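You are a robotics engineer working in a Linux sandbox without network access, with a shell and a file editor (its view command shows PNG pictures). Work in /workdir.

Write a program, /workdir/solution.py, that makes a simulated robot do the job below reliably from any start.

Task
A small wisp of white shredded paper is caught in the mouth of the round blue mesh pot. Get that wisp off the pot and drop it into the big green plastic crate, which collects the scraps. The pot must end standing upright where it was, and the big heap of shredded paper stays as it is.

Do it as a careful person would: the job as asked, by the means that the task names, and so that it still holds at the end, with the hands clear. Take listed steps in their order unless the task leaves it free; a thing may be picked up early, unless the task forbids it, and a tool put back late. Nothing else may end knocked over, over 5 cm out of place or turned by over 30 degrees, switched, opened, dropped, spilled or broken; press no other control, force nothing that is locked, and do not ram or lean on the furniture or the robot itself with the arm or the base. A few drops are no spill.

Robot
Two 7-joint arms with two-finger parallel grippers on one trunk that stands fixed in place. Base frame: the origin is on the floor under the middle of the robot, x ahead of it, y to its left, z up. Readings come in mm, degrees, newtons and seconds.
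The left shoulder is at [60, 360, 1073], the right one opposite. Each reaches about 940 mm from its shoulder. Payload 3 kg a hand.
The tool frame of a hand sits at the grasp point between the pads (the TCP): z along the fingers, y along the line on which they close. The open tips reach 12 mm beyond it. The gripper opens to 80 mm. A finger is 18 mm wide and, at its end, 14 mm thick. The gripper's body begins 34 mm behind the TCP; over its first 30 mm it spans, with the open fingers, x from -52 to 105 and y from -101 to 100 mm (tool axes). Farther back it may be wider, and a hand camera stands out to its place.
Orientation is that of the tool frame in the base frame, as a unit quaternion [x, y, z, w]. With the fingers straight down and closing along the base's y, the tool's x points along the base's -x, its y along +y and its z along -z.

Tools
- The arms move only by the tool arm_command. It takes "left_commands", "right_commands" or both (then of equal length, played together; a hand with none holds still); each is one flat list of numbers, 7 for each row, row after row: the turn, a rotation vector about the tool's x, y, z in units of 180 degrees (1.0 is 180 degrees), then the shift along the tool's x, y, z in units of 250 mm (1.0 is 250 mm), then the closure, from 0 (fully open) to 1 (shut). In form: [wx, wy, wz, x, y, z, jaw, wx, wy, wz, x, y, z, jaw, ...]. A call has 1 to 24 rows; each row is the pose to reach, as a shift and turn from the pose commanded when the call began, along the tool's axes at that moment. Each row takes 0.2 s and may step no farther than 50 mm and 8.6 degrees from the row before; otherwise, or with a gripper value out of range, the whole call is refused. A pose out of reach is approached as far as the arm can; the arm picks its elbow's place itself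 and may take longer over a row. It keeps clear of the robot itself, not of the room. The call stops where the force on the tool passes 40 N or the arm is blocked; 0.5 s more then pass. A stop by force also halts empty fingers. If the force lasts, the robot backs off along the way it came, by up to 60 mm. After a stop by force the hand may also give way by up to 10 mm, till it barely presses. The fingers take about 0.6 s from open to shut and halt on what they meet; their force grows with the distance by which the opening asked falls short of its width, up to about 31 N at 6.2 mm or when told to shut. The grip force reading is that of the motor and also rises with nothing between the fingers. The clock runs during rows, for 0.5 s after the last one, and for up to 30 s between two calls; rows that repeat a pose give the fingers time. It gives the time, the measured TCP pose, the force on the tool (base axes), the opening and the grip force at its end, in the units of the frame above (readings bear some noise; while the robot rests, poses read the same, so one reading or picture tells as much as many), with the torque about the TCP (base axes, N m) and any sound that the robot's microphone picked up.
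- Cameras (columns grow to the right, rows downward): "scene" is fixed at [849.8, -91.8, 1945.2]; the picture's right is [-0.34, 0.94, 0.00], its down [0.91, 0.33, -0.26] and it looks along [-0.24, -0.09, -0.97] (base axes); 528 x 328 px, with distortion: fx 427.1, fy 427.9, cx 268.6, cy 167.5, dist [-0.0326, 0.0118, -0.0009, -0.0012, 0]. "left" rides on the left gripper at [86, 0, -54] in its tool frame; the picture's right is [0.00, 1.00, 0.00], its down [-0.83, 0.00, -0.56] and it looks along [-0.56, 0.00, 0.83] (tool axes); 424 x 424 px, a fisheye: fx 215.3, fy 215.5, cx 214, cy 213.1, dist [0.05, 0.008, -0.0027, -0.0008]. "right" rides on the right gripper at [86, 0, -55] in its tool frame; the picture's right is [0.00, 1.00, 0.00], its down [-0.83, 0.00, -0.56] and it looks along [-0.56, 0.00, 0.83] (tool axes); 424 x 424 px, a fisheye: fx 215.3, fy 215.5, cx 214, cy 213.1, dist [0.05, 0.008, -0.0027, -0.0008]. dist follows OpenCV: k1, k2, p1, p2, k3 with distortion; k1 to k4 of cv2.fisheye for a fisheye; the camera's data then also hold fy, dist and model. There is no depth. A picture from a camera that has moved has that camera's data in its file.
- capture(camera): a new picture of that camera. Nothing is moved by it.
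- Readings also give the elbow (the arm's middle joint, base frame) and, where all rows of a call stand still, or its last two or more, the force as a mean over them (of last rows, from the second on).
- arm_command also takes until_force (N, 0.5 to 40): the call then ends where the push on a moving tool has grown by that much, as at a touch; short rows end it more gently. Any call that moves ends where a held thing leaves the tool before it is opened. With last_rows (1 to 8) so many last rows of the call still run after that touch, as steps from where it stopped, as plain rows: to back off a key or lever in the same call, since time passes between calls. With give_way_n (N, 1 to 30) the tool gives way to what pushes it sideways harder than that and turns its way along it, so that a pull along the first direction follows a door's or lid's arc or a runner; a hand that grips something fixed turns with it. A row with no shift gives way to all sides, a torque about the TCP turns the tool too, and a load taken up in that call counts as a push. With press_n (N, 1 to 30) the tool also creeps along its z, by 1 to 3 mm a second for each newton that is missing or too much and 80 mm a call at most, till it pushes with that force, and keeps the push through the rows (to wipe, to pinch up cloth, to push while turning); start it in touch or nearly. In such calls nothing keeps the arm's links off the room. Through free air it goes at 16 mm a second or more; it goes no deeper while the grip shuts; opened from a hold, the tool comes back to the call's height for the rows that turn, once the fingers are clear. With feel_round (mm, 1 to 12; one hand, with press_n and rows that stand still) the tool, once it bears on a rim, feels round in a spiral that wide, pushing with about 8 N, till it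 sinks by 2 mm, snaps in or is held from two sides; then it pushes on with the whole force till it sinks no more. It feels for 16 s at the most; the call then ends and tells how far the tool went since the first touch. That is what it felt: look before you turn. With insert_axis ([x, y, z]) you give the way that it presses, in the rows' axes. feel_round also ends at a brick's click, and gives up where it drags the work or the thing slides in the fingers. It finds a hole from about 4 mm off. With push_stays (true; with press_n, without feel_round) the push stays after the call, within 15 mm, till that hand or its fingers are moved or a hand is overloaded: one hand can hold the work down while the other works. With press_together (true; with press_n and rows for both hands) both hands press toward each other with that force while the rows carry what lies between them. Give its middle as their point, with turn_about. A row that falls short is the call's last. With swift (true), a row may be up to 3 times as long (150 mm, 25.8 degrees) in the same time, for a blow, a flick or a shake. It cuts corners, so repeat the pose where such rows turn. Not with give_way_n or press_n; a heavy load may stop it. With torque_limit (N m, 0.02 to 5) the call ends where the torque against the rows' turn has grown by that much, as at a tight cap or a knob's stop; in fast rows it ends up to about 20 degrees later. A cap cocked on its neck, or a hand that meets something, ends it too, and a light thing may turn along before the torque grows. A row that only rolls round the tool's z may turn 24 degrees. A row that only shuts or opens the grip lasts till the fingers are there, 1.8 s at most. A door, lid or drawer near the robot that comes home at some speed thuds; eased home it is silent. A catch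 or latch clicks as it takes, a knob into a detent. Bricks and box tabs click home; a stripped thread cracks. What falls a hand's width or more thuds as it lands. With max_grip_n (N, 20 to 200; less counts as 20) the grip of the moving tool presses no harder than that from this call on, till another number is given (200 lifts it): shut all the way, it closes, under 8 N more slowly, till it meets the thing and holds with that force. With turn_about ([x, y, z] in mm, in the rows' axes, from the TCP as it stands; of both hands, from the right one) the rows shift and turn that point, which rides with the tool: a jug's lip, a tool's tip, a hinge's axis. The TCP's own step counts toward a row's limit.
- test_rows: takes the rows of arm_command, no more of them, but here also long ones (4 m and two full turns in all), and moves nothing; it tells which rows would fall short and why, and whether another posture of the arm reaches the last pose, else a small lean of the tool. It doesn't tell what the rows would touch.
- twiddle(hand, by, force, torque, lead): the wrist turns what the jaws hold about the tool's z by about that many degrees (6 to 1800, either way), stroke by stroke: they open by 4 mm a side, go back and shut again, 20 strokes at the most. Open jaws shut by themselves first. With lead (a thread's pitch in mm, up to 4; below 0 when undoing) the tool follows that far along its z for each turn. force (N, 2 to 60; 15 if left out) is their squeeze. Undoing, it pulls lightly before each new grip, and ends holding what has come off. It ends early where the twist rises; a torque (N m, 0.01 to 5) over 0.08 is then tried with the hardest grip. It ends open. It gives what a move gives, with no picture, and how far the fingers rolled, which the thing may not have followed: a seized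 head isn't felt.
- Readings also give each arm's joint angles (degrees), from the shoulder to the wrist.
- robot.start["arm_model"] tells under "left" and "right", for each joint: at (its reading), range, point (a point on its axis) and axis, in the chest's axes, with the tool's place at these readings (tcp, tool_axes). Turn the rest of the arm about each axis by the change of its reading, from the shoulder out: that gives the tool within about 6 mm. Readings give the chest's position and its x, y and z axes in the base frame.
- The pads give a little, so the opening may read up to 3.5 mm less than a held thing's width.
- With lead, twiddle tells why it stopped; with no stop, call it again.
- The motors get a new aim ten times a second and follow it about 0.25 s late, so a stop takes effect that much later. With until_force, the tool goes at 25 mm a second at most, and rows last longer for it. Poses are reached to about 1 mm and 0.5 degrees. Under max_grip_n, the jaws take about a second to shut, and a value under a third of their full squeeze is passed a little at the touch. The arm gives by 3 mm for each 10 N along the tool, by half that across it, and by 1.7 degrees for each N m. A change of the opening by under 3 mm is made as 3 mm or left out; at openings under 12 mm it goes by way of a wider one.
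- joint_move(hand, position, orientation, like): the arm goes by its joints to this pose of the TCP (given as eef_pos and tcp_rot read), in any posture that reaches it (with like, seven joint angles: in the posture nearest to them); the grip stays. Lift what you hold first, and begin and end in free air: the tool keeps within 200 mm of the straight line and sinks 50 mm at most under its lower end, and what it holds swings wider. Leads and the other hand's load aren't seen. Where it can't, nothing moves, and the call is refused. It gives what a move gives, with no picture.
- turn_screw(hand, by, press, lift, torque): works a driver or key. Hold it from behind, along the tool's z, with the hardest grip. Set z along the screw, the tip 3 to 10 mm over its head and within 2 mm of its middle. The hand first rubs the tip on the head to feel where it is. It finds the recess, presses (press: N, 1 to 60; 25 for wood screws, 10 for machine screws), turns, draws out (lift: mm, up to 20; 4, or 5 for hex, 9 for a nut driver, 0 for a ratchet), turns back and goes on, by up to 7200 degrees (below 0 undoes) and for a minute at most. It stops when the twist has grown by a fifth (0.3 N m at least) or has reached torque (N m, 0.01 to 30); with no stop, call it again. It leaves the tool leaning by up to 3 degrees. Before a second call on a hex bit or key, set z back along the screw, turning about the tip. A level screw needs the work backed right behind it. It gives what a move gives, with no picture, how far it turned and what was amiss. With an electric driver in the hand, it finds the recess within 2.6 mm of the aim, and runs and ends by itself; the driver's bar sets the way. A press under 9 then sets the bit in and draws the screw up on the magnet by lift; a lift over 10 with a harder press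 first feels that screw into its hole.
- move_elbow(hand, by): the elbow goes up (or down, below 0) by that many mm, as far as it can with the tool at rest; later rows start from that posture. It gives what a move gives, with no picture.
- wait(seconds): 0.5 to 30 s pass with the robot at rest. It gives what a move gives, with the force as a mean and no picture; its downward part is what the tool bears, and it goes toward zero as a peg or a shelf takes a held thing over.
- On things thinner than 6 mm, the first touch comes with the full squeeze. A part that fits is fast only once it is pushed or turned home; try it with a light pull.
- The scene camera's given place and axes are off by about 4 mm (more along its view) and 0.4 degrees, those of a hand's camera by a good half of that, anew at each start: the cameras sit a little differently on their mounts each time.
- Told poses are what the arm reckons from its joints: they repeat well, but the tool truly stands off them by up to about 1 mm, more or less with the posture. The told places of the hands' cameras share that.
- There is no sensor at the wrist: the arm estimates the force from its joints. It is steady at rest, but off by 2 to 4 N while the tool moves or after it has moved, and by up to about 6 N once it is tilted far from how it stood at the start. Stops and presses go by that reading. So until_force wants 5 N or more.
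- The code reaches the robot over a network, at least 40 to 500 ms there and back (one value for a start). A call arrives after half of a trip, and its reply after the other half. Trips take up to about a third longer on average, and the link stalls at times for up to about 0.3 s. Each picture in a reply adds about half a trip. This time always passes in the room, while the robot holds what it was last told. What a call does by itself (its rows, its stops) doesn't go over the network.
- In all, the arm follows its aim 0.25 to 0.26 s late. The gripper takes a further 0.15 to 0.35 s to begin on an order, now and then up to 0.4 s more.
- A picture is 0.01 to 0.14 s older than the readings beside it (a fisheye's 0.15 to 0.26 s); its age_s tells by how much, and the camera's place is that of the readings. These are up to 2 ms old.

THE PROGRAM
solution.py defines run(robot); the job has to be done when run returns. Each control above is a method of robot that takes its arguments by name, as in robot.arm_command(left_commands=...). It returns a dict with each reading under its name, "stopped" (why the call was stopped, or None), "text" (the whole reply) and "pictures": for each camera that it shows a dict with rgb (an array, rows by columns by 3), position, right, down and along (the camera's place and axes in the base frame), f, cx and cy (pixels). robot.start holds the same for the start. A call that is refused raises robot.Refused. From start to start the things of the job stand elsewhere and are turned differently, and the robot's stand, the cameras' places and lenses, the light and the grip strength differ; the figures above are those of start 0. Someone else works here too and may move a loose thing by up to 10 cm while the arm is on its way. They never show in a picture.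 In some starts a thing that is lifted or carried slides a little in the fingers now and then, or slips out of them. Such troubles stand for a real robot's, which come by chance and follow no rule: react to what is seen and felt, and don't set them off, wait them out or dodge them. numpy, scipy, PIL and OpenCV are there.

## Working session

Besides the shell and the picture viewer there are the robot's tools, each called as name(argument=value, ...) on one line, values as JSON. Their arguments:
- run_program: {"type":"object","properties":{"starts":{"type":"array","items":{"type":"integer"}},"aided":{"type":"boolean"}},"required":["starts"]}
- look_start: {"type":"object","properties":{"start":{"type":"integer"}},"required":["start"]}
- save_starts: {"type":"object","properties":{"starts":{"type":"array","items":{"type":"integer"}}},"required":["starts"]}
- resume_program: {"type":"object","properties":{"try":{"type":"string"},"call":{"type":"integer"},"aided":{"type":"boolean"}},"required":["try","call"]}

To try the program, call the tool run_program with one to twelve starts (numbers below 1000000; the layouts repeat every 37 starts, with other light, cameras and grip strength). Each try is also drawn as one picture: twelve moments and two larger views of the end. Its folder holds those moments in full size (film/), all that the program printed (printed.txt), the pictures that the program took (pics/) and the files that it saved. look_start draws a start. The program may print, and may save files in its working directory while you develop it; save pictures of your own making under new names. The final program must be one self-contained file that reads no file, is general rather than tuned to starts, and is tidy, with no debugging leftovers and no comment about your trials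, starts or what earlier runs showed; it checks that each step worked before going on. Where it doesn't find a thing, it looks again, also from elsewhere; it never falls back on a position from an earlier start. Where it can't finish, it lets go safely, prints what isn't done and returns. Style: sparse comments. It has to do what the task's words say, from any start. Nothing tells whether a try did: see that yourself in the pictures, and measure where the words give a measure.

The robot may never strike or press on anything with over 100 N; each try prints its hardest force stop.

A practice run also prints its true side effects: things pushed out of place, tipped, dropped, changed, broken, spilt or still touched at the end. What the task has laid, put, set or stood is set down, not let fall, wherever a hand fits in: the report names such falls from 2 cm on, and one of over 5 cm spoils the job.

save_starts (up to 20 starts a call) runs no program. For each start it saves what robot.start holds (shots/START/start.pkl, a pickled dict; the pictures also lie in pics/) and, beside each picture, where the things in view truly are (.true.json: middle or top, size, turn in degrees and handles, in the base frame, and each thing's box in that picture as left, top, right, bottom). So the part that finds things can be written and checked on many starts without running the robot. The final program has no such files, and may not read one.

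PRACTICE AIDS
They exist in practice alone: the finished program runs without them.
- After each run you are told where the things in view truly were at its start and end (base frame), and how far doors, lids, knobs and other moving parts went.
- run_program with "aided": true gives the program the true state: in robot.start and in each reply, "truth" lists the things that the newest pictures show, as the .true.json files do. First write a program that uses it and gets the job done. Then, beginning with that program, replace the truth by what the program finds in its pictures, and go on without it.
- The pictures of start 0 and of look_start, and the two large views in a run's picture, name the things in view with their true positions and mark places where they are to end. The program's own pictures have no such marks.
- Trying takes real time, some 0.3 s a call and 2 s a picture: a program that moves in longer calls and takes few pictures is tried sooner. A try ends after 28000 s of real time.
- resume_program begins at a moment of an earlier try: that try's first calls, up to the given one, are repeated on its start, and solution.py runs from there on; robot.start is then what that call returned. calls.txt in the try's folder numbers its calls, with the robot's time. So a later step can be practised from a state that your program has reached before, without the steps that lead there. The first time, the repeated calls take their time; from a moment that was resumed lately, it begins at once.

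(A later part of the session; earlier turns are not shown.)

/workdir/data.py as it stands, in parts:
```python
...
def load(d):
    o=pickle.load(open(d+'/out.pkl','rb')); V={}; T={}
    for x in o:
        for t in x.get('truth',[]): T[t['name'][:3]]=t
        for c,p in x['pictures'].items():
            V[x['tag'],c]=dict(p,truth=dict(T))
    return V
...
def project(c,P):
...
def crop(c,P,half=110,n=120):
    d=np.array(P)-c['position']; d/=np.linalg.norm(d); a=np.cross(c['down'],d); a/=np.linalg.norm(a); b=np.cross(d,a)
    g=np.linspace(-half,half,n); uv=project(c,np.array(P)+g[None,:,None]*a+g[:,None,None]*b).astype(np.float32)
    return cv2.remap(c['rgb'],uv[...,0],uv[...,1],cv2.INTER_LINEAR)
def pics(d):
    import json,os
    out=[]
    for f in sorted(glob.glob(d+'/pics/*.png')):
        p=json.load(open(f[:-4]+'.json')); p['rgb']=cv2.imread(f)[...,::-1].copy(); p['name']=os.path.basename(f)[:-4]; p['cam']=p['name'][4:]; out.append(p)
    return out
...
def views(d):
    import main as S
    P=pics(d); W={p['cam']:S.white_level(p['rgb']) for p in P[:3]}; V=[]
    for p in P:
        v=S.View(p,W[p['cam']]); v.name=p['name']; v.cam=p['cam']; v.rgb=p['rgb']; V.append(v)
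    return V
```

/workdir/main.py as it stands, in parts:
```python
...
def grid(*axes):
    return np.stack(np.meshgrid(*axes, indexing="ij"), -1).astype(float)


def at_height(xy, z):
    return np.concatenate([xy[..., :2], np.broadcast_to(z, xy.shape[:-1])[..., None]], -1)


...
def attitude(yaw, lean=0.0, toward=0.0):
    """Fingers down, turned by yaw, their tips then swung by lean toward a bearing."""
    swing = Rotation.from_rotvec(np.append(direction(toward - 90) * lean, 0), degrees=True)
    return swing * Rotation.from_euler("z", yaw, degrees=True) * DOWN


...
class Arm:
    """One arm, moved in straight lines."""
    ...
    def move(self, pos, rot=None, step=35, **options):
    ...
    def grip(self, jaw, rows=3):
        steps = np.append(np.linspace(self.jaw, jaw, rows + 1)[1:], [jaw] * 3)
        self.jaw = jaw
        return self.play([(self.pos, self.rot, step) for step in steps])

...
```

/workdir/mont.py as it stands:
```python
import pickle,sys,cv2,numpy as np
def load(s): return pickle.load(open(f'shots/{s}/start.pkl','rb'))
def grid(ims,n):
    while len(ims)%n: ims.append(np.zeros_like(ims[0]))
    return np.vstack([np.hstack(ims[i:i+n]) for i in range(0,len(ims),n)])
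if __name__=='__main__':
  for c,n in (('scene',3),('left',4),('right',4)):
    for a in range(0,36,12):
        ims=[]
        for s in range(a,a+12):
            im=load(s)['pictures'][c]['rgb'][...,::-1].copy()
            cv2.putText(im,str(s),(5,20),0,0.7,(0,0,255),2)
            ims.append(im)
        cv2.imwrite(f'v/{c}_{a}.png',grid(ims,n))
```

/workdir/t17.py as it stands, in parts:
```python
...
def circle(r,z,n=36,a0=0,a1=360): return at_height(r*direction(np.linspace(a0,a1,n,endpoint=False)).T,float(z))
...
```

```bash
cd /workdir && for d in runs/015_*; do echo "== $d"; cat $d/printed.txt | cut -c1-220 | head -12; done; ls runs/015_start209 runs/015_start209/pics; cat shots/0/pics/000_scene.true.json | head -80
```

```text
== runs/015_start200
DROP edge 45 280 [788.0, 109.0, 774.0]
Trying again: the wisp slipped out of the fingers
Trying again: the hand has no room to take the wisp
Trying again: the hand has no room to take the wisp
Trying again: the hand has no room to take the wisp
Trying again: the hand has no room to take the wisp
Trying again: the hand has no room to take the wisp
Trying again: the hand has no room to take the wisp
Trying again: the hand has no room to take the wisp
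Not done: the wisp is not in the crate
== runs/015_start201
DROP edge 45 348 [732.0, 160.0, 808.0]
Trying again: the wisp slipped out of the fingers
Not done: the wisp is nowhere to be seen
== runs/015_start202
DROP pot 0 210 [677.0, 166.0, 872.0]
Trying again: the wisp slipped out of the fingers
Done: the wisp lies in the crate and the pot stands in its place.
== runs/015_start203
DROP table 106.0 212 [734.0, 48.0, 779.0]
Trying again: the wisp slipped out of the fingers
Trying again: the hand has no room to take the wisp
Trying again: the hand has no room to take the wisp
Trying again: the hand has no room to take the wisp
Trying again: the hand has no room to take the wisp
Trying again: the hand has no room to take the wisp
Trying again: the hand has no room to take the wisp
Trying again: the hand has no room to take the wisp
Not done: the wisp is not in the crate
== runs/015_start204
DROP wall 69 124 [642.0, 55.0, 872.0]
Trying again: the wisp slipped out of the fingers
Done: the wisp lies in the crate and the pot stands in its place.
== runs/015_start205
DROP rim 104 104 [598.0, 92.0, 793.0]
Trying again: the wisp slipped out of the fingers
Trying again: the hand has no room to take the wisp
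Trying again: the hand has no room to take the wisp
Trying again: the hand has no room to take the wisp
Trying again: the hand has no room to take the wisp
Trying again: the hand has no room to take the wisp
Trying again: the hand has no room to take the wisp
Trying again: the hand has no room to take the wisp
Not done: the wisp is not in the crate
== runs/015_start206
DROP edge 45 150 [681.0, 161.0, 809.0]
Trying again: the wisp slipped out of the fingers
Not done: the wisp is nowhere to be seen
== runs/015_start207
DROP table 85 146 [726.0, 149.0, 781.0]
Trying again: the wisp slipped out of the fingers
Trying again: the hand has no room to take the wisp
Trying again: the hand has no room to take the wisp
Trying again: the hand has no room to take the wisp
Trying again: the hand has no room to take the wisp
Trying again: the hand has no room to take the wisp
Trying again: the hand has no room to take the wisp
Trying again: the hand has no room to take the wisp
Not done: the wisp is not in the crate
== runs/015_start208
DROP rim 280 280 [702.0, -193.0, 786.0]
Trying again: the wisp slipped out of the fingers
Done: the wisp lies in the crate and the pot stands in its place.
== runs/015_start209
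DROP rim 212 212 [622.0, 60.0, 774.0]
Trying again: the wisp slipped out of the fingers
Trying again: the wisp has been moved
Trying again: the left hand stopped short (stopped in row 4 (left hand): the force on the tool changed by as much as was asked; the commanded pose now lies on the row's line, as far along as the tool got)
Trying again: the left hand stopped short (stopped in row 4 (left hand): the force on the tool changed by as much as was asked; the commanded pose now lies on the row's line, as far along as the tool got)
Trying again: the left hand stopped short (stopped in row 3 (left hand): the force on the tool changed by as much as was asked; the commanded pose now lies on the row's line, as far along as the tool got)
Trying again: the left hand stopped short (stopped in row 4 (left hand): the force on the tool changed by as much as was asked; the commanded pose now lies on the row's line, as far along as the tool got)
Trying again: the left hand stopped short (stopped in row 4 (left hand): the force on the tool changed by as much as was asked; the commanded pose now lies on the row's line, as far along as the tool got)
Trying again: the left hand stopped short (stopped in row 5 (left hand): the force on the tool changed by as much as was asked; the commanded pose now lies on the row's line, as far along as the tool got)
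Not done: the wisp is not in the crate
== runs/015_start210
DROP edge 45 110 [794.0, 84.0, 774.0]
Trying again: the wisp slipped out of the fingers
Trying again: the hand has no room to take the wisp
Trying again: the hand has no room to take the wisp
Trying again: the hand has no room to take the wisp
Trying again: the hand has no room to take the wisp
Trying again: the hand has no room to take the wisp
Trying again: the hand has no room to take the wisp
Trying again: the hand has no room to take the wisp
Not done: the wisp is not in the crate
== runs/015_start211
DROP edge 45 202 [681.0, 160.0, 809.0]
Trying again: the wisp slipped out of the fingers
Not done: the wisp is nowhere to be seen
runs/015_start209:
calls.txt
film
film.png
log.txt
pics
printed.txt
solution.py

runs/015_start209/pics:
000_left.json
000_left.png
000_right.json
000_right.png
000_scene.json
000_scene.png
001_scene.json
001_scene.png
002_left.json
002_left.png
003_right.json
003_right.png
004_scene.json
004_scene.png
005_left.json
005_left.png
006_right.json
006_right.png
010_scene.json
010_scene.png
011_left.json
011_left.png
012_right.json
012_right.png
022_left.json
022_left.png
024_left.json
024_left.png
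025_scene.json
025_scene.png
026_left.json
026_left.png
027_right.json
027_right.png
031_left.json
031_left.png
037_left.json
037_left.png
039_left.json
039_left.png
042_left.json
042_left.png
048_left.json
048_left.png
049_scene.json
049_scene.png
050_scene.json
050_scene.png
051_left.json
051_left.png
052_right.json
052_right.png
053_left.json
053_left.png
054_left.json
054_left.png
057_scene.json
057_scene.png
058_left.json
058_left.png
059_right.json
059_right.png
063_right.json
063_right.png
066_right.json
066_right.png
067_scene.json
067_scene.png
068_left.json
068_left.png
069_right.json
069_right.png
073_left.json
073_left.png
076_left.json
076_left.png
077_scene.json
077_scene.png
078_left.json
078_left.png
079_right.json
079_right.png
083_left.json
083_left.png
085_scene.json
085_scene.png
086_left.json
086_left.png
087_right.json
087_right.png
089_left.json
089_left.png
091_left.json
091_left.png
093_scene.json
093_scene.png
094_left.json
094_left.png
095_right.json
095_right.png
098_left.json
098_left.png
102_scene.json
102_scene.png
103_left.json
103_left.png
104_right.json
104_right.png
106_left.json
106_left.png
108_left.json
108_left.png
109_scene.json
109_scene.png
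110_left.json
110_left.png
111_right.json
111_right.png
114_left.json
114_left.png
118_scene.json
118_scene.png
119_left.json
119_left.png
120_right.json
120_right.png
122_left.json
122_left.png
124_left.json
124_left.png
125_scene.json
125_scene.png
126_left.json
126_left.png
127_right.json
127_right.png
130_left.json
130_left.png
134_scene.json
134_scene.png
135_left.json
135_left.png
136_right.json
136_right.png
138_left.json
138_left.png
140_left.json
140_left.png
141_scene.json
141_scene.png
142_left.json
142_left.png
143_right.json
143_right.png
146_left.json
146_left.png
150_scene.json
150_scene.png
151_left.json
151_left.png
152_right.json
152_right.png
154_left.json
154_left.png
156_left.json
156_left.png
157_scene.json
157_scene.png
158_left.json
158_left.png
159_right.json
159_right.png
162_left.json
162_left.png
166_scene.json
166_scene.png
167_left.json
167_left.png
168_right.json
168_right.png
170_left.json
170_left.png
172_left.json
172_left.png
173_scene.json
173_scene.png
174_left.json
174_left.png
175_right.json
175_right.png
178_left.json
178_left.png
{"time_s": 0.0, "things": [{"name": "wisp of shredded paper", "centre": [680.0, 160.0, 865.0], "size": [76.0, 67.0, 22.0], "yaw": -90.0, "tilt": 0, "foot_top_z": [854.0, 876.0], "box": [367, 231, 403, 267]}, {"name": "delivery crate", "centre": [760.0, -242.0, 845.0], "size": [400.0, 300.0, 170.0], "yaw": -65.0, "tilt": 0, "foot_top_z": [760.0, 930.0], "handles": [[676.0, -66.0, 915.0], [844.0, -418.0, 915.0]], "box": [133, 154, 309, 295]}, {"name": "pen pot", "centre": [680.0, 160.0, 809.0], "size": [80.0, 80.0, 98.0], "yaw": -90.0, "tilt": 0, "foot_top_z": [760.0, 858.0], "box": [359, 233, 399, 267]}]}
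```

```bash
cd /workdir && cp main.py solution.py && cp main.py main_v2.py
```

```text
(no output)
```

run_program(starts=[300,301,302,303,304,305,306,307,308,309,310,311])

```text
start 300: the program ran to its end; ended at 88 s after 52 calls; force stops 0; side effects: none; picture: runs/016_start300/film.png
truly, at the start (base frame, mm): wisp of shredded paper middle [680.0, 210.0, 865.0], turned -90.0 degrees; delivery crate middle [703.0, -45.0, 845.0], turned 8.0 degrees
truly, at the end (base frame, mm): wisp of shredded paper middle [703.0, -35.0, 791.0]; delivery crate middle [703.0, -45.0, 845.0], turned 8.0 degrees
truly, parts that move: upper blank right front tab turns from 90 (shut) to 0 (open) degrees: -0 at the start, -0 to -0 on the way, -0 at the end; lower blank right front tab turns from 90 (shut) to 0 (open) degrees: -0 at the start, -0 to -0 on the way, -0 at the end
Done: the wisp lies in the crate and the pot stands in its place.

start 301: the program ran to its end; ended at 87 s after 52 calls; force stops 0; side effects: none; picture: runs/016_start301/film.png
truly, at the start (base frame, mm): wisp of shredded paper middle [680.0, 160.0, 865.0], turned -90.0 degrees; delivery crate middle [719.0, -192.0, 845.0], turned 94.0 degrees
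truly, at the end (base frame, mm): wisp of shredded paper middle [740.0, -183.0, 792.0]; delivery crate middle [719.0, -192.0, 845.0], turned 94.0 degrees
truly, parts that move: upper blank right front tab turns from 90 (shut) to 0 (open) degrees: -0 at the start, -0 to -0 on the way, -0 at the end; lower blank right front tab turns from 90 (shut) to 0 (open) degrees: -0 at the start, -0 to -0 on the way, -0 at the end
Done: the wisp lies in the crate and the pot stands in its place.

start 302: the program ran to its end; ended at 92 s after 52 calls; force stops 0; side effects: none; picture: runs/016_start302/film.png
truly, at the start (base frame, mm): wisp of shredded paper middle [680.0, 160.0, 865.0], turned -90.0 degrees; delivery crate middle [705.0, -207.0, 845.0], turned 175.0 degrees; pen pot middle [680.0, 160.0, 809.0], turned -90.0 degrees
truly, at the end (base frame, mm): wisp of shredded paper middle [665.0, -243.0, 791.0]; delivery crate middle [705.0, -207.0, 845.0], turned 175.0 degrees
truly, parts that move: upper blank right front tab turns from 90 (shut) to 0 (open) degrees: -0 at the start, -0 to -0 on the way, -0 at the end
Done: the wisp lies in the crate and the pot stands in its place.

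start 303: the program ran to its end; ended at 104 s after 52 calls; force stops 0; side effects: none; picture: runs/016_start303/film.png
truly, at the start (base frame, mm): wisp of shredded paper middle [630.0, 210.0, 865.0], turned -90.0 degrees; delivery crate middle [662.0, -260.0, 845.0], turned -13.0 degrees; pen pot middle [630.0, 210.0, 809.0], turned -90.0 degrees; gift with a red bow middle [910.0, 307.0, 859.0], turned -89.0 degrees
truly, at the end (base frame, mm): wisp of shredded paper middle [622.0, -268.0, 792.0]; delivery crate middle [662.0, -260.0, 845.0], turned -13.0 degrees
truly, parts that move: upper blank right front tab turns from 90 (shut) to 0 (open) degrees: -0 at the start, -0 to -0 on the way, -0 at the end
Done: the wisp lies in the crate and the pot stands in its place.

start 304: the program ran to its end; ended at 95 s after 52 calls; force stops 0; side effects: none; picture: runs/016_start304/film.png
truly, at the start (base frame, mm): wisp of shredded paper middle [680.0, 210.0, 865.0], turned -90.0 degrees; delivery crate middle [685.0, -115.0, 845.0], turned 85.0 degrees
truly, at the end (base frame, mm): wisp of shredded paper middle [674.0, -62.0, 791.0]; delivery crate middle [685.0, -115.0, 845.0], turned 85.0 degrees
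truly, parts that move: upper blank right front tab turns from 90 (shut) to 0 (open) degrees: -0 at the start, -0 to -0 on the way, -0 at the end
Done: the wisp lies in the crate and the pot stands in its place.

start 305: the program ran to its end; ended at 102 s after 53 calls; force stops 0; side effects: none; picture: runs/016_start305/film.png
truly, at the start (base frame, mm): wisp of shredded paper middle [680.0, 160.0, 865.0], turned -90.0 degrees; delivery crate middle [734.0, -227.0, 845.0], turned -42.0 degrees; pen pot middle [680.0, 160.0, 809.0], turned -90.0 degrees
truly, at the end (base frame, mm): wisp of shredded paper middle [704.0, -232.0, 789.0]; delivery crate middle [734.0, -227.0, 845.0], turned -42.0 degrees
truly, parts that move: upper blank right front tab turns from 90 (shut) to 0 (open) degrees: -0 at the start, -0 to -0 on the way, -0 at the end
Done: the wisp lies in the crate and the pot stands in its place.

start 306: the program ran to its end; ended at 94 s after 52 calls; force stops 0; side effects: none; picture: runs/016_start306/film.png
truly, at the start (base frame, mm): wisp of shredded paper middle [630.0, 160.0, 865.0], turned -90.0 degrees; delivery crate middle [655.0, -233.0, 845.0], turned 86.0 degrees; pen pot middle [630.0, 160.0, 809.0], turned -90.0 degrees
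truly, at the end (base frame, mm): wisp of shredded paper middle [699.0, -240.0, 792.0]; delivery crate middle [655.0, -233.0, 845.0], turned 86.0 degrees
truly, parts that move: upper blank right front tab turns from 90 (shut) to 0 (open) degrees: -0 at the start, -0 to -0 on the way, -0 at the end
Done: the wisp lies in the crate and the pot stands in its place.

start 307: the program ran to its end; ended at 97 s after 51 calls; force stops 0; side effects: none; picture: runs/016_start307/film.png
truly, at the start (base frame, mm): wisp of shredded paper middle [630.0, 160.0, 865.0], turned -90.0 degrees; delivery crate middle [684.0, -322.0, 845.0], turned -177.0 degrees; pen pot middle [630.0, 160.0, 809.0], turned -90.0 degrees
truly, at the end (base frame, mm): wisp of shredded paper middle [598.0, -301.0, 792.0]; delivery crate middle [684.0, -322.0, 845.0], turned -177.0 degrees
truly, parts that move: upper blank right front tab turns from 90 (shut) to 0 (open) degrees: -0 at the start, -0 to -0 on the way, -0 at the end; lower blank right front tab turns from 90 (shut) to 0 (open) degrees: -0 at the start, -0 to -0 on the way, -0 at the end
Done: the wisp lies in the crate and the pot stands in its place.

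start 308: the program ran to its end; ended at 101 s after 52 calls; force stops 0; side effects: none; picture: runs/016_start308/film.png
truly, at the start (base frame, mm): wisp of shredded paper middle [680.0, 160.0, 865.0], turned -90.0 degrees; delivery crate middle [751.0, -242.0, 845.0], turned 134.0 degrees
truly, at the end (base frame, mm): wisp of shredded paper middle [758.0, -251.0, 791.0]; delivery crate middle [751.0, -242.0, 845.0], turned 134.0 degrees
truly, parts that move: upper blank right front tab turns from 90 (shut) to 0 (open) degrees: -0 at the start, -0 to -0 on the way, -0 at the end
Done: the wisp lies in the crate and the pot stands in its place.

start 309: the program ran to its end; ended at 86 s after 52 calls; force stops 0; side effects: none; picture: runs/016_start309/film.png
truly, at the start (base frame, mm): wisp of shredded paper middle [730.0, 160.0, 865.0], turned -90.0 degrees; delivery crate middle [753.0, -143.0, 845.0], turned 19.0 degrees
truly, at the end (base frame, mm): wisp of shredded paper middle [726.0, -188.0, 792.0]; delivery crate middle [753.0, -143.0, 845.0], turned 19.0 degrees
truly, parts that move: upper blank right front tab turns from 90 (shut) to 0 (open) degrees: -0 at the start, -0 to -0 on the way, -0 at the end
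Done: the wisp lies in the crate and the pot stands in its place.

start 310: the program ran to its end; ended at 89 s after 53 calls; force stops 0; side effects: none; picture: runs/016_start310/film.png
truly, at the start (base frame, mm): wisp of shredded paper middle [730.0, 160.0, 865.0], turned -90.0 degrees; delivery crate middle [753.0, -133.0, 845.0], turned -152.0 degrees; pen pot middle [730.0, 160.0, 809.0], turned -90.0 degrees
truly, at the end (base frame, mm): wisp of shredded paper middle [810.0, -176.0, 792.0]; delivery crate middle [753.0, -133.0, 845.0], turned -152.0 degrees
truly, parts that move: upper blank right front tab turns from 90 (shut) to 0 (open) degrees: -0 at the start, -0 to -0 on the way, -0 at the end; lower blank right front tab turns from 90 (shut) to 0 (open) degrees: -0 at the start, -0 to -0 on the way, -0 at the end
Done: the wisp lies in the crate and the pot stands in its place.

start 311: the program ran to its end; ended at 99 s after 52 calls; force stops 0; side effects: none; picture: runs/016_start311/film.png
truly, at the start (base frame, mm): wisp of shredded paper middle [680.0, 160.0, 865.0], turned -90.0 degrees; delivery crate middle [649.0, -306.0, 845.0], turned 79.0 degrees; pen pot middle [680.0, 160.0, 809.0], turned -90.0 degrees
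truly, at the end (base frame, mm): wisp of shredded paper middle [647.0, -334.0, 789.0]; delivery crate middle [649.0, -306.0, 845.0], turned 79.0 degrees
truly, parts that move: upper blank right front tab turns from 90 (shut) to 0 (open) degrees: -0 at the start, -0 to -0 on the way, -0 at the end
Done: the wisp lies in the crate and the pot stands in its place.
```

```bash
cd /workdir && cat > x3.py <<'EOF'

def run(robot):
    L,R=Arm(robot,'left'),Arm(robot,'right')
    L.move(np.array([520.,120,1200]),attitude(0))
    R.move(np.array([520.,-260,1230]),attitude(0))
    # right hand level, pointing at the left one
    rot=attitude(90,0,90)
    R.move(R.pos,rot)
    for lean in (55,):
        rot=attitude(-90,lean,90)
    R.move(np.array([520.,-260,1230]),attitude(-90))
    R.move(np.array([520.,-140,1180]),attitude(-90,0,90))
    for yaw in (0,-45,-90,45,90):
        try: L.move(L.pos,attitude(yaw))
        except Setback as e: print(e)
        robot.capture(camera='right'); print(yaw,L.pos,L.rot.as_quat())
EOF
python - <<'EOF'
import numpy as np, sys
sys.path.insert(0,'/workdir')
import main as S
for a in [(90,0,90),(-90,0,90),(90,56,90),(-90,60,90),(0,70,90)]:
    r=S.attitude(*a); print(a,'cam',r.apply(S.HAND_CAMERA).round(),'look',r.apply([-0.56,0,0.83]).round(2),'fingers',r.apply([0,0,1]).round(2))
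EOF
```

```text
(90, 0, 90) cam [ -0. -86.  54.] look [ 0.    0.56 -0.83] fingers [ 0.  0. -1.]
(-90, 0, 90) cam [-0. 86. 54.] look [ 0.   -0.56 -0.83] fingers [ 0.  0. -1.]
(90, 56, 90) cam [ -0. -93. -41.] look [0. 1. 0.] fingers [ 0.    0.83 -0.56]
(-90, 60, 90) cam [ -0.  -4. 101.] look [ 0.    0.44 -0.9 ] fingers [ 0.    0.87 -0.5 ]
(0, 70, 90) cam [-86. -51.  18.] look [ 0.56  0.78 -0.28] fingers [ 0.    0.94 -0.34]
```

```bash
cd /workdir && cat > x3.py <<'EOF'

def run(robot):
    L,R=Arm(robot,'left'),Arm(robot,'right')
    L.move(np.array([520.,200,1200]),attitude(0))
    R.move(np.array([520.,-260,1230]),attitude(0))
    R.move(np.array([520.,-200,1200]),attitude(90))
    R.move(np.array([520.,-110,1180]),attitude(90,56,90))
    L.move(np.array([520.,80,1105]),attitude(0))
    import pickle; out=[]
    for yaw,jaw in ((0,0),(-90,0),(-90,0.5),(-90,1),(-45,0),(45,0),(90,0)):
        try: L.move(L.pos,attitude(yaw)); L.grip(float(jaw))
        except Setback as e: print(e)
        p=robot.capture(camera='right')['pictures']['right']; print(yaw,L.pos,L.rot.as_quat())
        out.append((dict(p),L.pos,L.rot.as_quat(),L.opening))
    pickle.dump(out,open('hand.pkl','wb'))
EOF
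python dev.py x3.py
```

```text
(no output)
```

run_program(starts=[0], aided=true)

```text
start 0: the program ran to its end; ended at 43 s after 26 calls; force stops 0; side effects: none; picture: runs/017_start0/film.png
truly, at the start (base frame, mm): wisp of shredded paper middle [680.0, 160.0, 865.0], turned -90.0 degrees; delivery crate middle [760.0, -242.0, 845.0], turned -65.0 degrees; pen pot middle [680.0, 160.0, 809.0], turned -90.0 degrees
truly, at the end (base frame, mm): wisp of shredded paper middle [680.0, 160.0, 865.0], turned -90.0 degrees; delivery crate middle [760.0, -242.0, 845.0], turned -65.0 degrees; pen pot middle [680.0, 160.0, 809.0], turned -90.0 degrees
0 [ 520.3   80.  1104.4] [0. 1. 0. 0.]
-90 [ 520.6   80.  1104.4] [ 0.7  0.7 -0.  -0. ]
-90 [ 520.5   80.1 1104.4] [ 0.7  0.7 -0.   0. ]
-90 [ 520.5   80.  1104.4] [0.7 0.7 0.  0. ]
-45 [ 520.3   80.2 1104.7] [ 0.4  0.9  0.  -0. ]
45 [ 520.2   80.1 1104.6] [-0.4  0.9 -0.  -0. ]
90 [ 520.5   80.1 1104. ] [-0.7  0.7 -0.   0. ]
```

```bash
cd /workdir && cp main.py solution.py && cat > t25.py <<'EOF'
import pickle,cv2,numpy as np
from scipy.spatial.transform import Rotation as R
from data import project
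from mont import grid
out=pickle.load(open('runs/017_start0/hand.pkl','rb')); ims=[]
for p,pos,q,w in out[:6]:
    c={k:(np.array(v) if k!='model' and k!='rgb' else v) for k,v in p.items()}
    xs=np.arange(-130,130,0.5); zs=np.arange(170,-30,-0.5)
    P=pos+np.stack(np.broadcast_arrays(xs[None,:],0*xs[None,:],zs[:,None]),-1)
    uv=project(c,P).astype(np.float32); im=cv2.remap(p['rgb'],uv[...,0],uv[...,1],cv2.INTER_CUBIC)[...,::-1].copy()
    for x in range(-120,121,20):
        u=int((x+130)*2); cv2.line(im,(u,0),(u,8),(0,0,255),1); cv2.putText(im,str(x),(u-12,20),0,0.33,(0,0,255),1)
        for z in range(-20,161,20): cv2.circle(im,(u,int((170-z)*2)),1,(0,0,255),-1)
    for z in range(-20,161,20): cv2.putText(im,str(z),(0,int((170-z)*2)+3),0,0.35,(0,0,255),1)
    ims.append(im)
cv2.imwrite('v/hand.png',grid(ims,3))
EOF
python t25.py
```

```text
(no output)
```

View /workdir/v/hand.png

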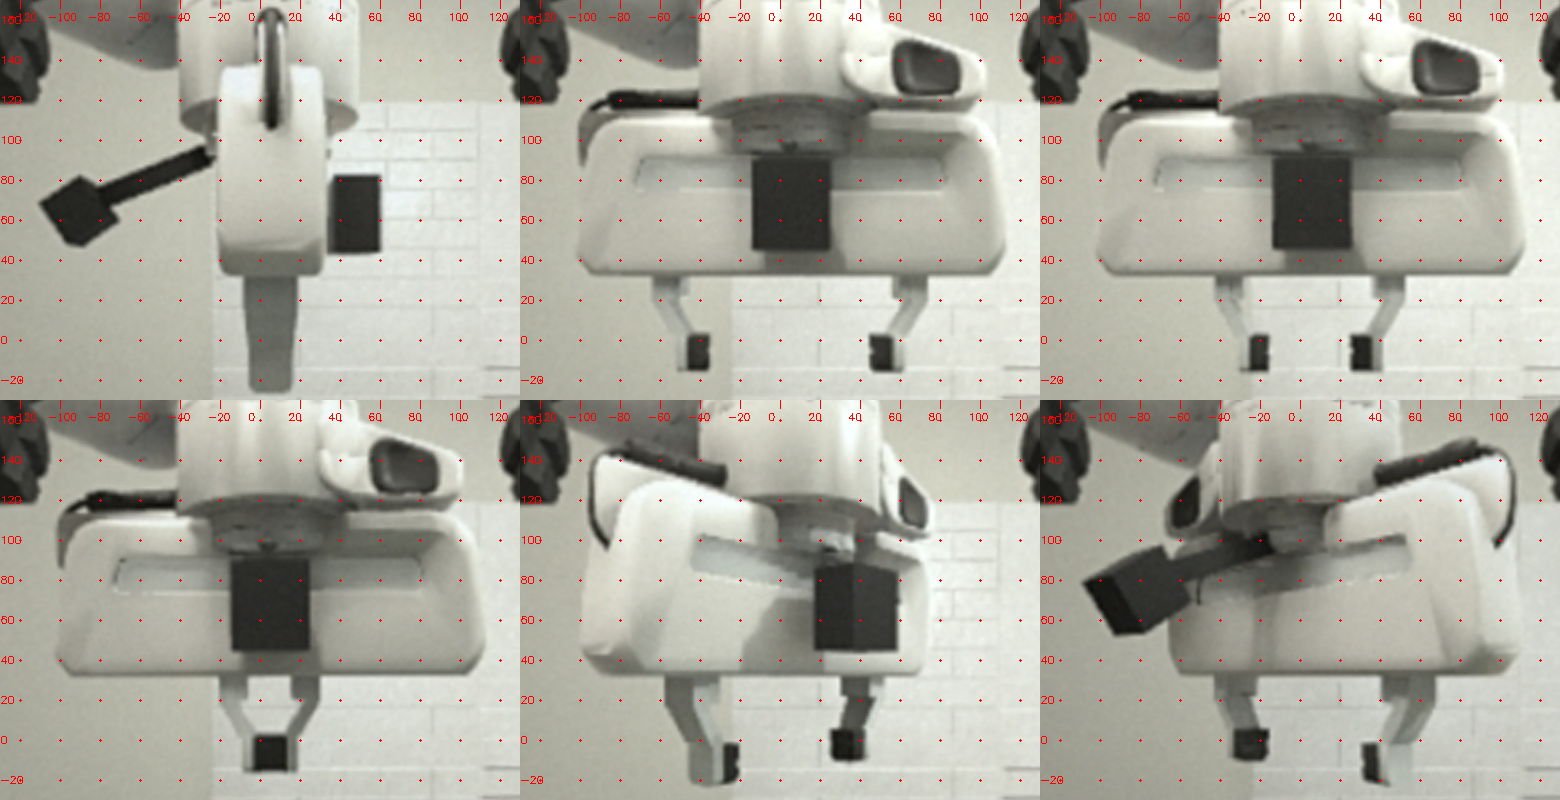

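```bash
cd /workdir && grep -h DROP runs/015_*/log.txt | cut -c1-260; cat > t26.py <<'EOF'
import cv2,numpy as np
from data import *
from mont import grid
import main as S
ims=[]
for s,pot in ((201,(730,160)),(206,(680,160)),(211,(680,160))):
    d=f'runs/015_start{s}'; V=views(d); P=pics(d)
    c=[(np.hypot(*(v.eye[:2]-pot)),i) for i,v in enumerate(V) if int(v.name[:3])>49 and v.cam!='scene']
    c.sort()
    for _,i in c[:3]:
        p={k:(np.array(x) if isinstance(x,list) else x) for k,x in P[i].items()}
        im=crop(p,(*pot,830),70,260)[...,::-1].copy(); cv2.putText(im,f'{s} {V[i].name} {V[i].eye.round()}',(2,12),0,0.35,(0,0,255)); ims.append(im)
        p['rgb']=np.dstack([np.clip((V[i].warmth+0.6)*300,0,255),np.clip(V[i].light*100+100,0,255),V[i].pale*255]).astype(np.uint8)
        ims.append(crop(p,(*pot,830),70,260)[...,::-1].copy())
cv2.imwrite('v/sunk.png',grid(ims,6))
EOF
python t26.py
```

```text
DROP edge [{'name': 'wisp of shredded paper', 'centre': [788.0, 109.0, 774.0], 'corners': [[837.0, 120.0, 766.0], [793.0, 159.0, 778.0], [743.0, 111.0, 783.0], [777.0, 62.0, 775.0]], 'top_z': 797.0}]
DROP edge [{'name': 'wisp of shredded paper', 'centre': [732.0, 160.0, 808.0], 'corners': [[755.0, 149.0, 770.0], [732.0, 195.0, 773.0], [696.0, 167.0, 825.0], [735.0, 125.0, 835.0]], 'top_z': 856.0}]
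DROP pot [{'name': 'wisp of shredded paper', 'centre': [677.0, 166.0, 872.0], 'corners': [[713.0, 201.0, 867.0], [655.0, 212.0, 876.0], [647.0, 129.0, 870.0], [703.0, 130.0, 868.0]], 'top_z': 889.0}]
DROP table [{'name': 'wisp of shredded paper', 'centre': [734.0, 48.0, 779.0], 'corners': [[772.0, 80.0, 774.0], [714.0, 95.0, 779.0], [701.0, 13.0, 780.0], [761.0, 12.0, 781.0]], 'top_z': 798.0}]
DROP wall [{'name': 'wisp of shredded paper', 'centre': [642.0, 55.0, 872.0], 'corners': [[687.0, 47.0, 877.0], [649.0, 105.0, 864.0], [595.0, 77.0, 868.0], [642.0, 7.0, 871.0]], 'top_z': 893.0}]
DROP rim [{'name': 'wisp of shredded paper', 'centre': [598.0, 92.0, 793.0], 'corners': [[639.0, 109.0, 770.0], [583.0, 131.0, 764.0], [563.0, 61.0, 808.0], [621.0, 64.0, 817.0]], 'top_z': 835.0}]
DROP edge [{'name': 'wisp of shredded paper', 'centre': [681.0, 161.0, 809.0], 'corners': [[713.0, 149.0, 787.0], [654.0, 181.0, 771.0], [647.0, 149.0, 831.0], [701.0, 133.0, 794.0]], 'top_z': 858.0}]
DROP table [{'name': 'wisp of shredded paper', 'centre': [726.0, 149.0, 781.0], 'corners': [[776.0, 159.0, 783.0], [732.0, 198.0, 793.0], [681.0, 135.0, 773.0], [715.0, 104.0, 779.0]], 'top_z': 797.0}]
DROP rim [{'name': 'wisp of shredded paper', 'centre': [702.0, -193.0, 786.0], 'corners': [[752.0, -201.0, 792.0], [692.0, -147.0, 785.0], [655.0, -179.0, 795.0], [711.0, -240.0, 775.0]], 'top_z': 812.0}]
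DROP rim [{'name': 'wisp of shredded paper', 'centre': [622.0, 60.0, 774.0], 'corners': [[663.0, 30.0, 774.0], [644.0, 99.0, 783.0], [587.0, 92.0, 787.0], [607.0, 12.0, 767.0]], 'top_z': 794.0}]
DROP edge [{'name': 'wisp of shredded paper', 'centre': [794.0, 84.0, 774.0], 'corners': [[837.0, 59.0, 765.0], [832.0, 117.0, 779.0], [751.0, 103.0, 773.0], [754.0, 56.0, 783.0]], 'top_z': 799.0}]
DROP edge [{'name': 'wisp of shredded paper', 'centre': [681.0, 160.0, 809.0], 'corners': [[707.0, 138.0, 789.0], [667.0, 192.0, 771.0], [645.0, 162.0, 830.0], [688.0, 126.0, 792.0]], 'top_z': 858.0}]
```

View /workdir/v/sunk.png

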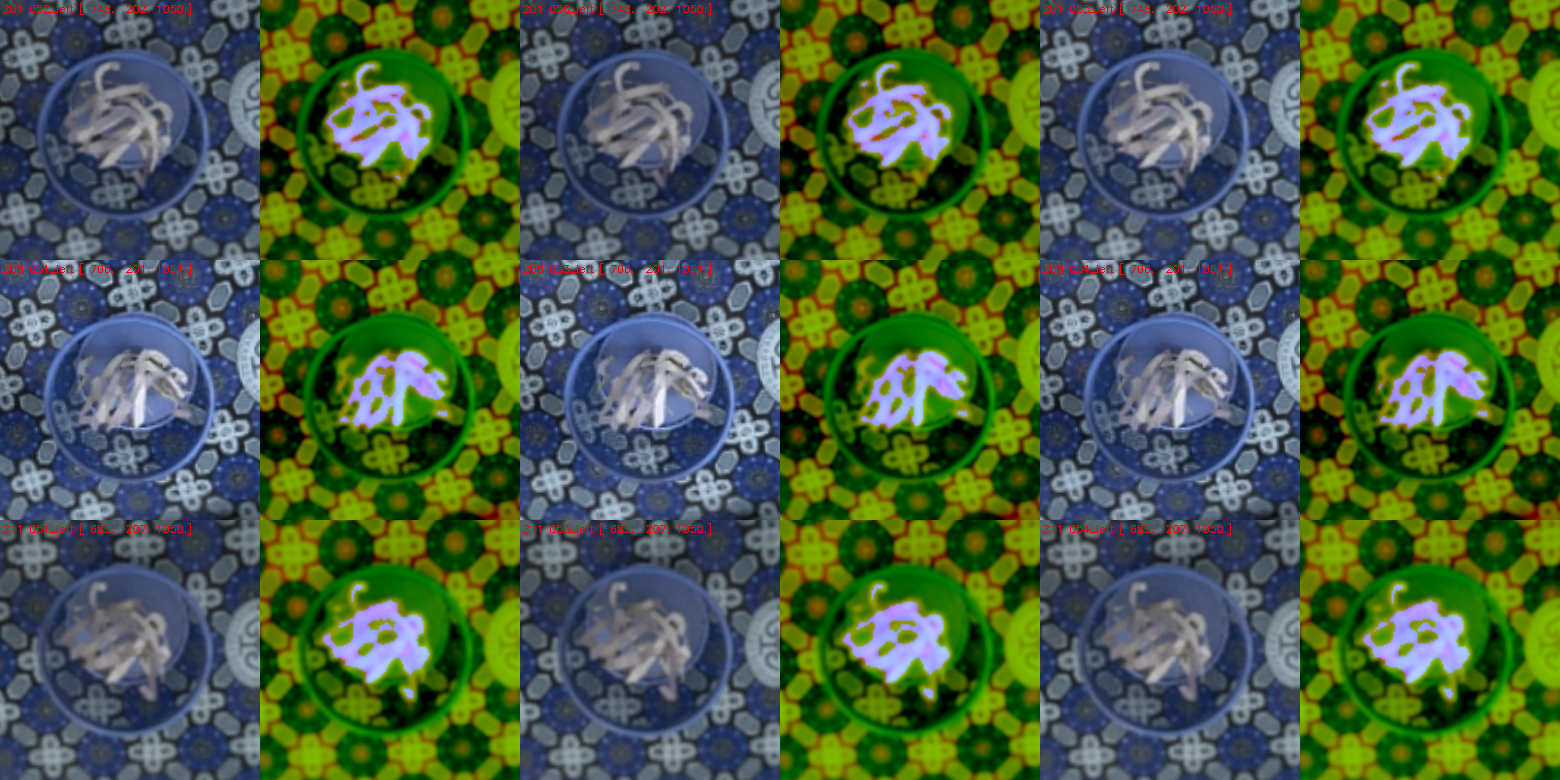

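```bash
cd /workdir && sed -n 44,54p runs/015_start201/calls.txt | cut -c1-160; cat > x4.py <<'EOF'

def run(robot):
    arm=Arm(robot,'left'); arm.jaw=1.0
    def T():
        return {t['name'][:3]:t for c in('left','scene') for t in robot.capture(camera=c).get('truth',[])}
    t=T(); pot=np.array(t['pen']['centre']); print(t['wis'],pot)
    arm.move(at_height(pot,arm.pos[2]),step=25)
    for k,(yaw,w) in enumerate(((-90,16),(-45,16),(0,16),(45,16),(-90,16))):
        rot=attitude(yaw); arm.move(at_height(pot,930.),rot,step=25); arm.grip(1-w/80); o=arm.opening
        try: arm.move(at_height(pot,830.),rot,step=4,until_force=8)
        except Setback as e: print(e,arm.pos)
        robot.capture(camera='left')
        arm.grip(1.0,rows=2); o2=arm.opening
        arm.move(at_height(pot,900.),step=4); robot.capture(camera='left')
        arm.move(at_height(pot,990.),step=6)
        t=T(); print(yaw,o,o2,arm.opening,t['wis']['centre'],t['wis']['top_z'],t.get('pen',{}).get('centre'),t.get('pen',{}).get('tilt'))
        if t['wis']['centre'][2]>900: break
EOF
python dev.py x4.py
```

```text
44 64.8 s capture
45 65.0 s capture
46 67.7 s arm_command
47 67.8 s capture
48 67.9 s capture
49 68.0 s capture
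50 72.6 s arm_command
51 72.7 s capture
52 72.8 s capture
53 72.9 s capture
54 76.2 s arm_command
```

resume_program(try="015_start201", call=50, aided=true)

```text
start 201: the program crashed; ended at 73 s after 2 calls; force stops 0; side effects: none; picture: runs/018_start201/film.png
truly, at the start (base frame, mm): wisp of shredded paper middle [730.0, 160.0, 865.0], turned -90.0 degrees; delivery crate middle [745.0, -325.0, 845.0], turned 167.0 degrees; pen pot middle [730.0, 160.0, 809.0], turned -90.0 degrees
truly, at the end (base frame, mm): wisp of shredded paper middle [732.0, 160.0, 808.0]; delivery crate middle [745.0, -325.0, 845.0], turned 167.0 degrees
truly, parts that move: upper blank right front tab turns from 90 (shut) to 0 (open) degrees: -0 at the start, -0 to -0 on the way, -0 at the end
Traceback (most recent call last):
  File "solution.py", line 785, in run
    t=T(); pot=np.array(t['pen']['centre']); print(t['wis'],pot)
                        ~^^^^^^^
KeyError: 'pen'
```

resume_program(try="015_start206", call=50, aided=true)

```text
start 206: the program crashed; ended at 129 s after 21 calls; force stops 0; side effects: none; picture: runs/019_start206/film.png
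truly, at the start (base frame, mm): wisp of shredded paper middle [680.0, 160.0, 865.0], turned -90.0 degrees; delivery crate middle [730.0, -203.0, 845.0], turned -123.0 degrees; pen pot middle [680.0, 160.0, 809.0], turned -90.0 degrees
truly, at the end (base frame, mm): wisp of shredded paper middle [682.0, 163.0, 798.0]; delivery crate middle [730.0, -203.0, 845.0], turned -123.0 degrees; pen pot middle [680.0, 160.0, 809.0], turned -90.0 degrees; gift with a red bow middle [960.0, 257.0, 859.0], turned -89.0 degrees; maroon gift middle [961.0, 259.0, 792.0], turned -91.0 degrees
truly, parts that move: upper blank right front tab turns from 90 (shut) to 0 (open) degrees: -0 at the start, -0 to -0 on the way, -0 at the end
{'name': 'wisp of shredded paper', 'centre': [681.0, 161.0, 809.0], 'corners': [[713.0, 149.0, 787.0], [654.0, 181.0, 771.0], [647.0, 149.0, 831.0], [701.0, 133.0, 794.0]], 'top_z': 858.0} [680. 160. 809.]
-90 16.0 0.0 0.0 [682.0, 163.0, 803.0] 846.0 [680.0, 160.0, 809.0] 0
Traceback (most recent call last):
  File "solution.py", line 793, in run
    arm.move(at_height(pot,900.),step=4); robot.capture(camera='left')
    ~~~~~~~~^^^^^^^^^^^^^^^^^^^^^^^^^^^^
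  File "solution.py", line 375, in move
    raise Setback(f"the {self.side} hand stopped short ({stopped or 'out of reach'})")
<run_path>.Setback: the left hand stopped short (stopped in row 7 (left hand): the held thing left the tool; the commanded pose is now the measured one)
```

resume_program(try="015_start211", call=50, aided=true)

```text
start 211: the program crashed; ended at 75 s after 2 calls; force stops 0; side effects: none; picture: runs/020_start211/film.png
truly, at the start (base frame, mm): wisp of shredded paper middle [680.0, 160.0, 865.0], turned -90.0 degrees; delivery crate middle [685.0, -271.0, 845.0], turned -126.0 degrees; pen pot middle [680.0, 160.0, 809.0], turned -90.0 degrees
truly, at the end (base frame, mm): wisp of shredded paper middle [681.0, 160.0, 809.0]; delivery crate middle [685.0, -271.0, 845.0], turned -126.0 degrees
truly, parts that move: upper blank right front tab turns from 90 (shut) to 0 (open) degrees: -0 at the start, -0 to -0 on the way, -0 at the end
Traceback (most recent call last):
  File "solution.py", line 785, in run
    t=T(); pot=np.array(t['pen']['centre']); print(t['wis'],pot)
                        ~^^^^^^^
KeyError: 'pen'
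```

```bash
cd /workdir && cat > x4.py <<'EOF'

def run(robot):
    arm=Arm(robot,'left'); arm.jaw=1.0
    def T():
        return {t['name'][:3]:t for c in('left','scene') for t in robot.capture(camera=c).get('truth',[])}
    t=T(); pot=np.round(np.array(t['wis']['centre']),-1); print(t['wis'],pot)
    arm.move(at_height(pot,arm.pos[2]),step=25)
    for k,(yaw,w,z) in enumerate(((-90,34,846.),(-45,28,838.),(0,24,830.),(45,24,830.),(-90,24,830.))):
        rot=attitude(yaw); arm.move(at_height(pot,930.),rot,step=25); arm.grip(1-w/80); o=arm.opening
        try: arm.move(at_height(pot,z),rot,step=4,until_force=8)
        except Setback as e: print(e,arm.pos)
        robot.capture(camera='left')
        arm.grip(1.0,rows=2); o2=arm.opening
        for zz in (900.,990.):
            try: arm.move(at_height(pot,zz),step=4)
            except Setback as e: print(e,arm.pos)
            robot.capture(camera='left')
        t=T(); print(yaw,o,o2,arm.opening,t['wis']['centre'],t['wis']['top_z'],t.get('pen',{}).get('centre'),t.get('pen',{}).get('tilt'))
        if t['wis']['centre'][2]>900: break
EOF
python dev.py x4.py
```

```text
(no output)
```

resume_program(try="015_start201", call=50, aided=true)

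```text
start 201: the program ran to its end; ended at 124 s after 29 calls; force stops 0; side effects: shreds is still touched; picture: runs/021_start201/film.png
truly, at the start (base frame, mm): wisp of shredded paper middle [730.0, 160.0, 865.0], turned -90.0 degrees; delivery crate middle [745.0, -325.0, 845.0], turned 167.0 degrees; pen pot middle [730.0, 160.0, 809.0], turned -90.0 degrees
truly, at the end (base frame, mm): wisp of shredded paper middle [736.0, 162.0, 953.0]; delivery crate middle [745.0, -325.0, 845.0], turned 167.0 degrees; pen pot middle [730.0, 160.0, 809.0], turned -90.0 degrees; gift with a red bow middle [1010.0, 257.0, 859.0], turned -89.0 degrees; maroon gift middle [1011.0, 259.0, 792.0], turned -90.0 degrees
{'name': 'wisp of shredded paper', 'centre': [732.0, 160.0, 808.0], 'corners': [[755.0, 149.0, 770.0], [732.0, 195.0, 773.0], [696.0, 167.0, 825.0], [735.0, 125.0, 835.0]], 'top_z': 856.0} [730. 160. 810.]
the left hand stopped short (stopped in row 11 (left hand): the held thing left the tool; the commanded pose is now the measured one) [730.1 160.1 881.7]
-90 33.9 0.0 0.0 [733.0, 159.0, 807.0] 854.0 [730.0, 160.0, 809.0] 0
-45 28.2 1.6 1.6 [736.0, 162.0, 953.0] 1001.0 [730.0, 160.0, 809.0] 0
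```

resume_program(try="015_start206", call=50, aided=true)

```text
start 206: the program ran to its end; ended at 114 s after 15 calls; force stops 0; side effects: shreds is still touched; picture: runs/022_start206/film.png
truly, at the start (base frame, mm): wisp of shredded paper middle [680.0, 160.0, 865.0], turned -90.0 degrees; delivery crate middle [730.0, -203.0, 845.0], turned -123.0 degrees; pen pot middle [680.0, 160.0, 809.0], turned -90.0 degrees
truly, at the end (base frame, mm): wisp of shredded paper middle [681.0, 155.0, 936.0]; delivery crate middle [730.0, -203.0, 845.0], turned -123.0 degrees; pen pot middle [680.0, 160.0, 809.0], turned -90.0 degrees; gift with a red bow middle [960.0, 257.0, 859.0], turned -89.0 degrees; maroon gift middle [961.0, 259.0, 792.0], turned -91.0 degrees
{'name': 'wisp of shredded paper', 'centre': [681.0, 161.0, 809.0], 'corners': [[713.0, 149.0, 787.0], [654.0, 181.0, 771.0], [647.0, 149.0, 831.0], [701.0, 133.0, 794.0]], 'top_z': 858.0} [680. 160. 810.]
the left hand stopped short (stopped in row 22 (left hand): the force on the tool changed by as much as was asked; the commanded pose now lies on the row's line, as far along as the tool got) [680.6 159.6 849. ]
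-90 34.0 1.4 0.8 [683.0, 157.0, 936.0] 995.0 [680.0, 160.0, 809.0] 0
```

resume_program(try="015_start211", call=50, aided=true)

```text
start 211: the program ran to its end; ended at 131 s after 29 calls; force stops 0; side effects: shreds is still touched; picture: runs/023_start211/film.png
truly, at the start (base frame, mm): wisp of shredded paper middle [680.0, 160.0, 865.0], turned -90.0 degrees; delivery crate middle [685.0, -271.0, 845.0], turned -126.0 degrees; pen pot middle [680.0, 160.0, 809.0], turned -90.0 degrees
truly, at the end (base frame, mm): wisp of shredded paper middle [701.0, 175.0, 960.0]; delivery crate middle [685.0, -271.0, 845.0], turned -126.0 degrees; pen pot middle [680.0, 160.0, 809.0], turned -90.0 degrees; gift with a red bow middle [960.0, 257.0, 859.0], turned -89.0 degrees; maroon gift middle [961.0, 259.0, 792.0], turned -91.0 degrees
{'name': 'wisp of shredded paper', 'centre': [681.0, 160.0, 809.0], 'corners': [[707.0, 138.0, 789.0], [667.0, 192.0, 771.0], [645.0, 162.0, 830.0], [688.0, 126.0, 792.0]], 'top_z': 858.0} [680. 160. 810.]
-90 34.0 0.0 0.0 [685.0, 163.0, 806.0] 853.0 [680.0, 160.0, 809.0] 0
-45 28.0 1.7 1.6 [701.0, 175.0, 959.0] 992.0 [680.0, 160.0, 809.0] 0
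```

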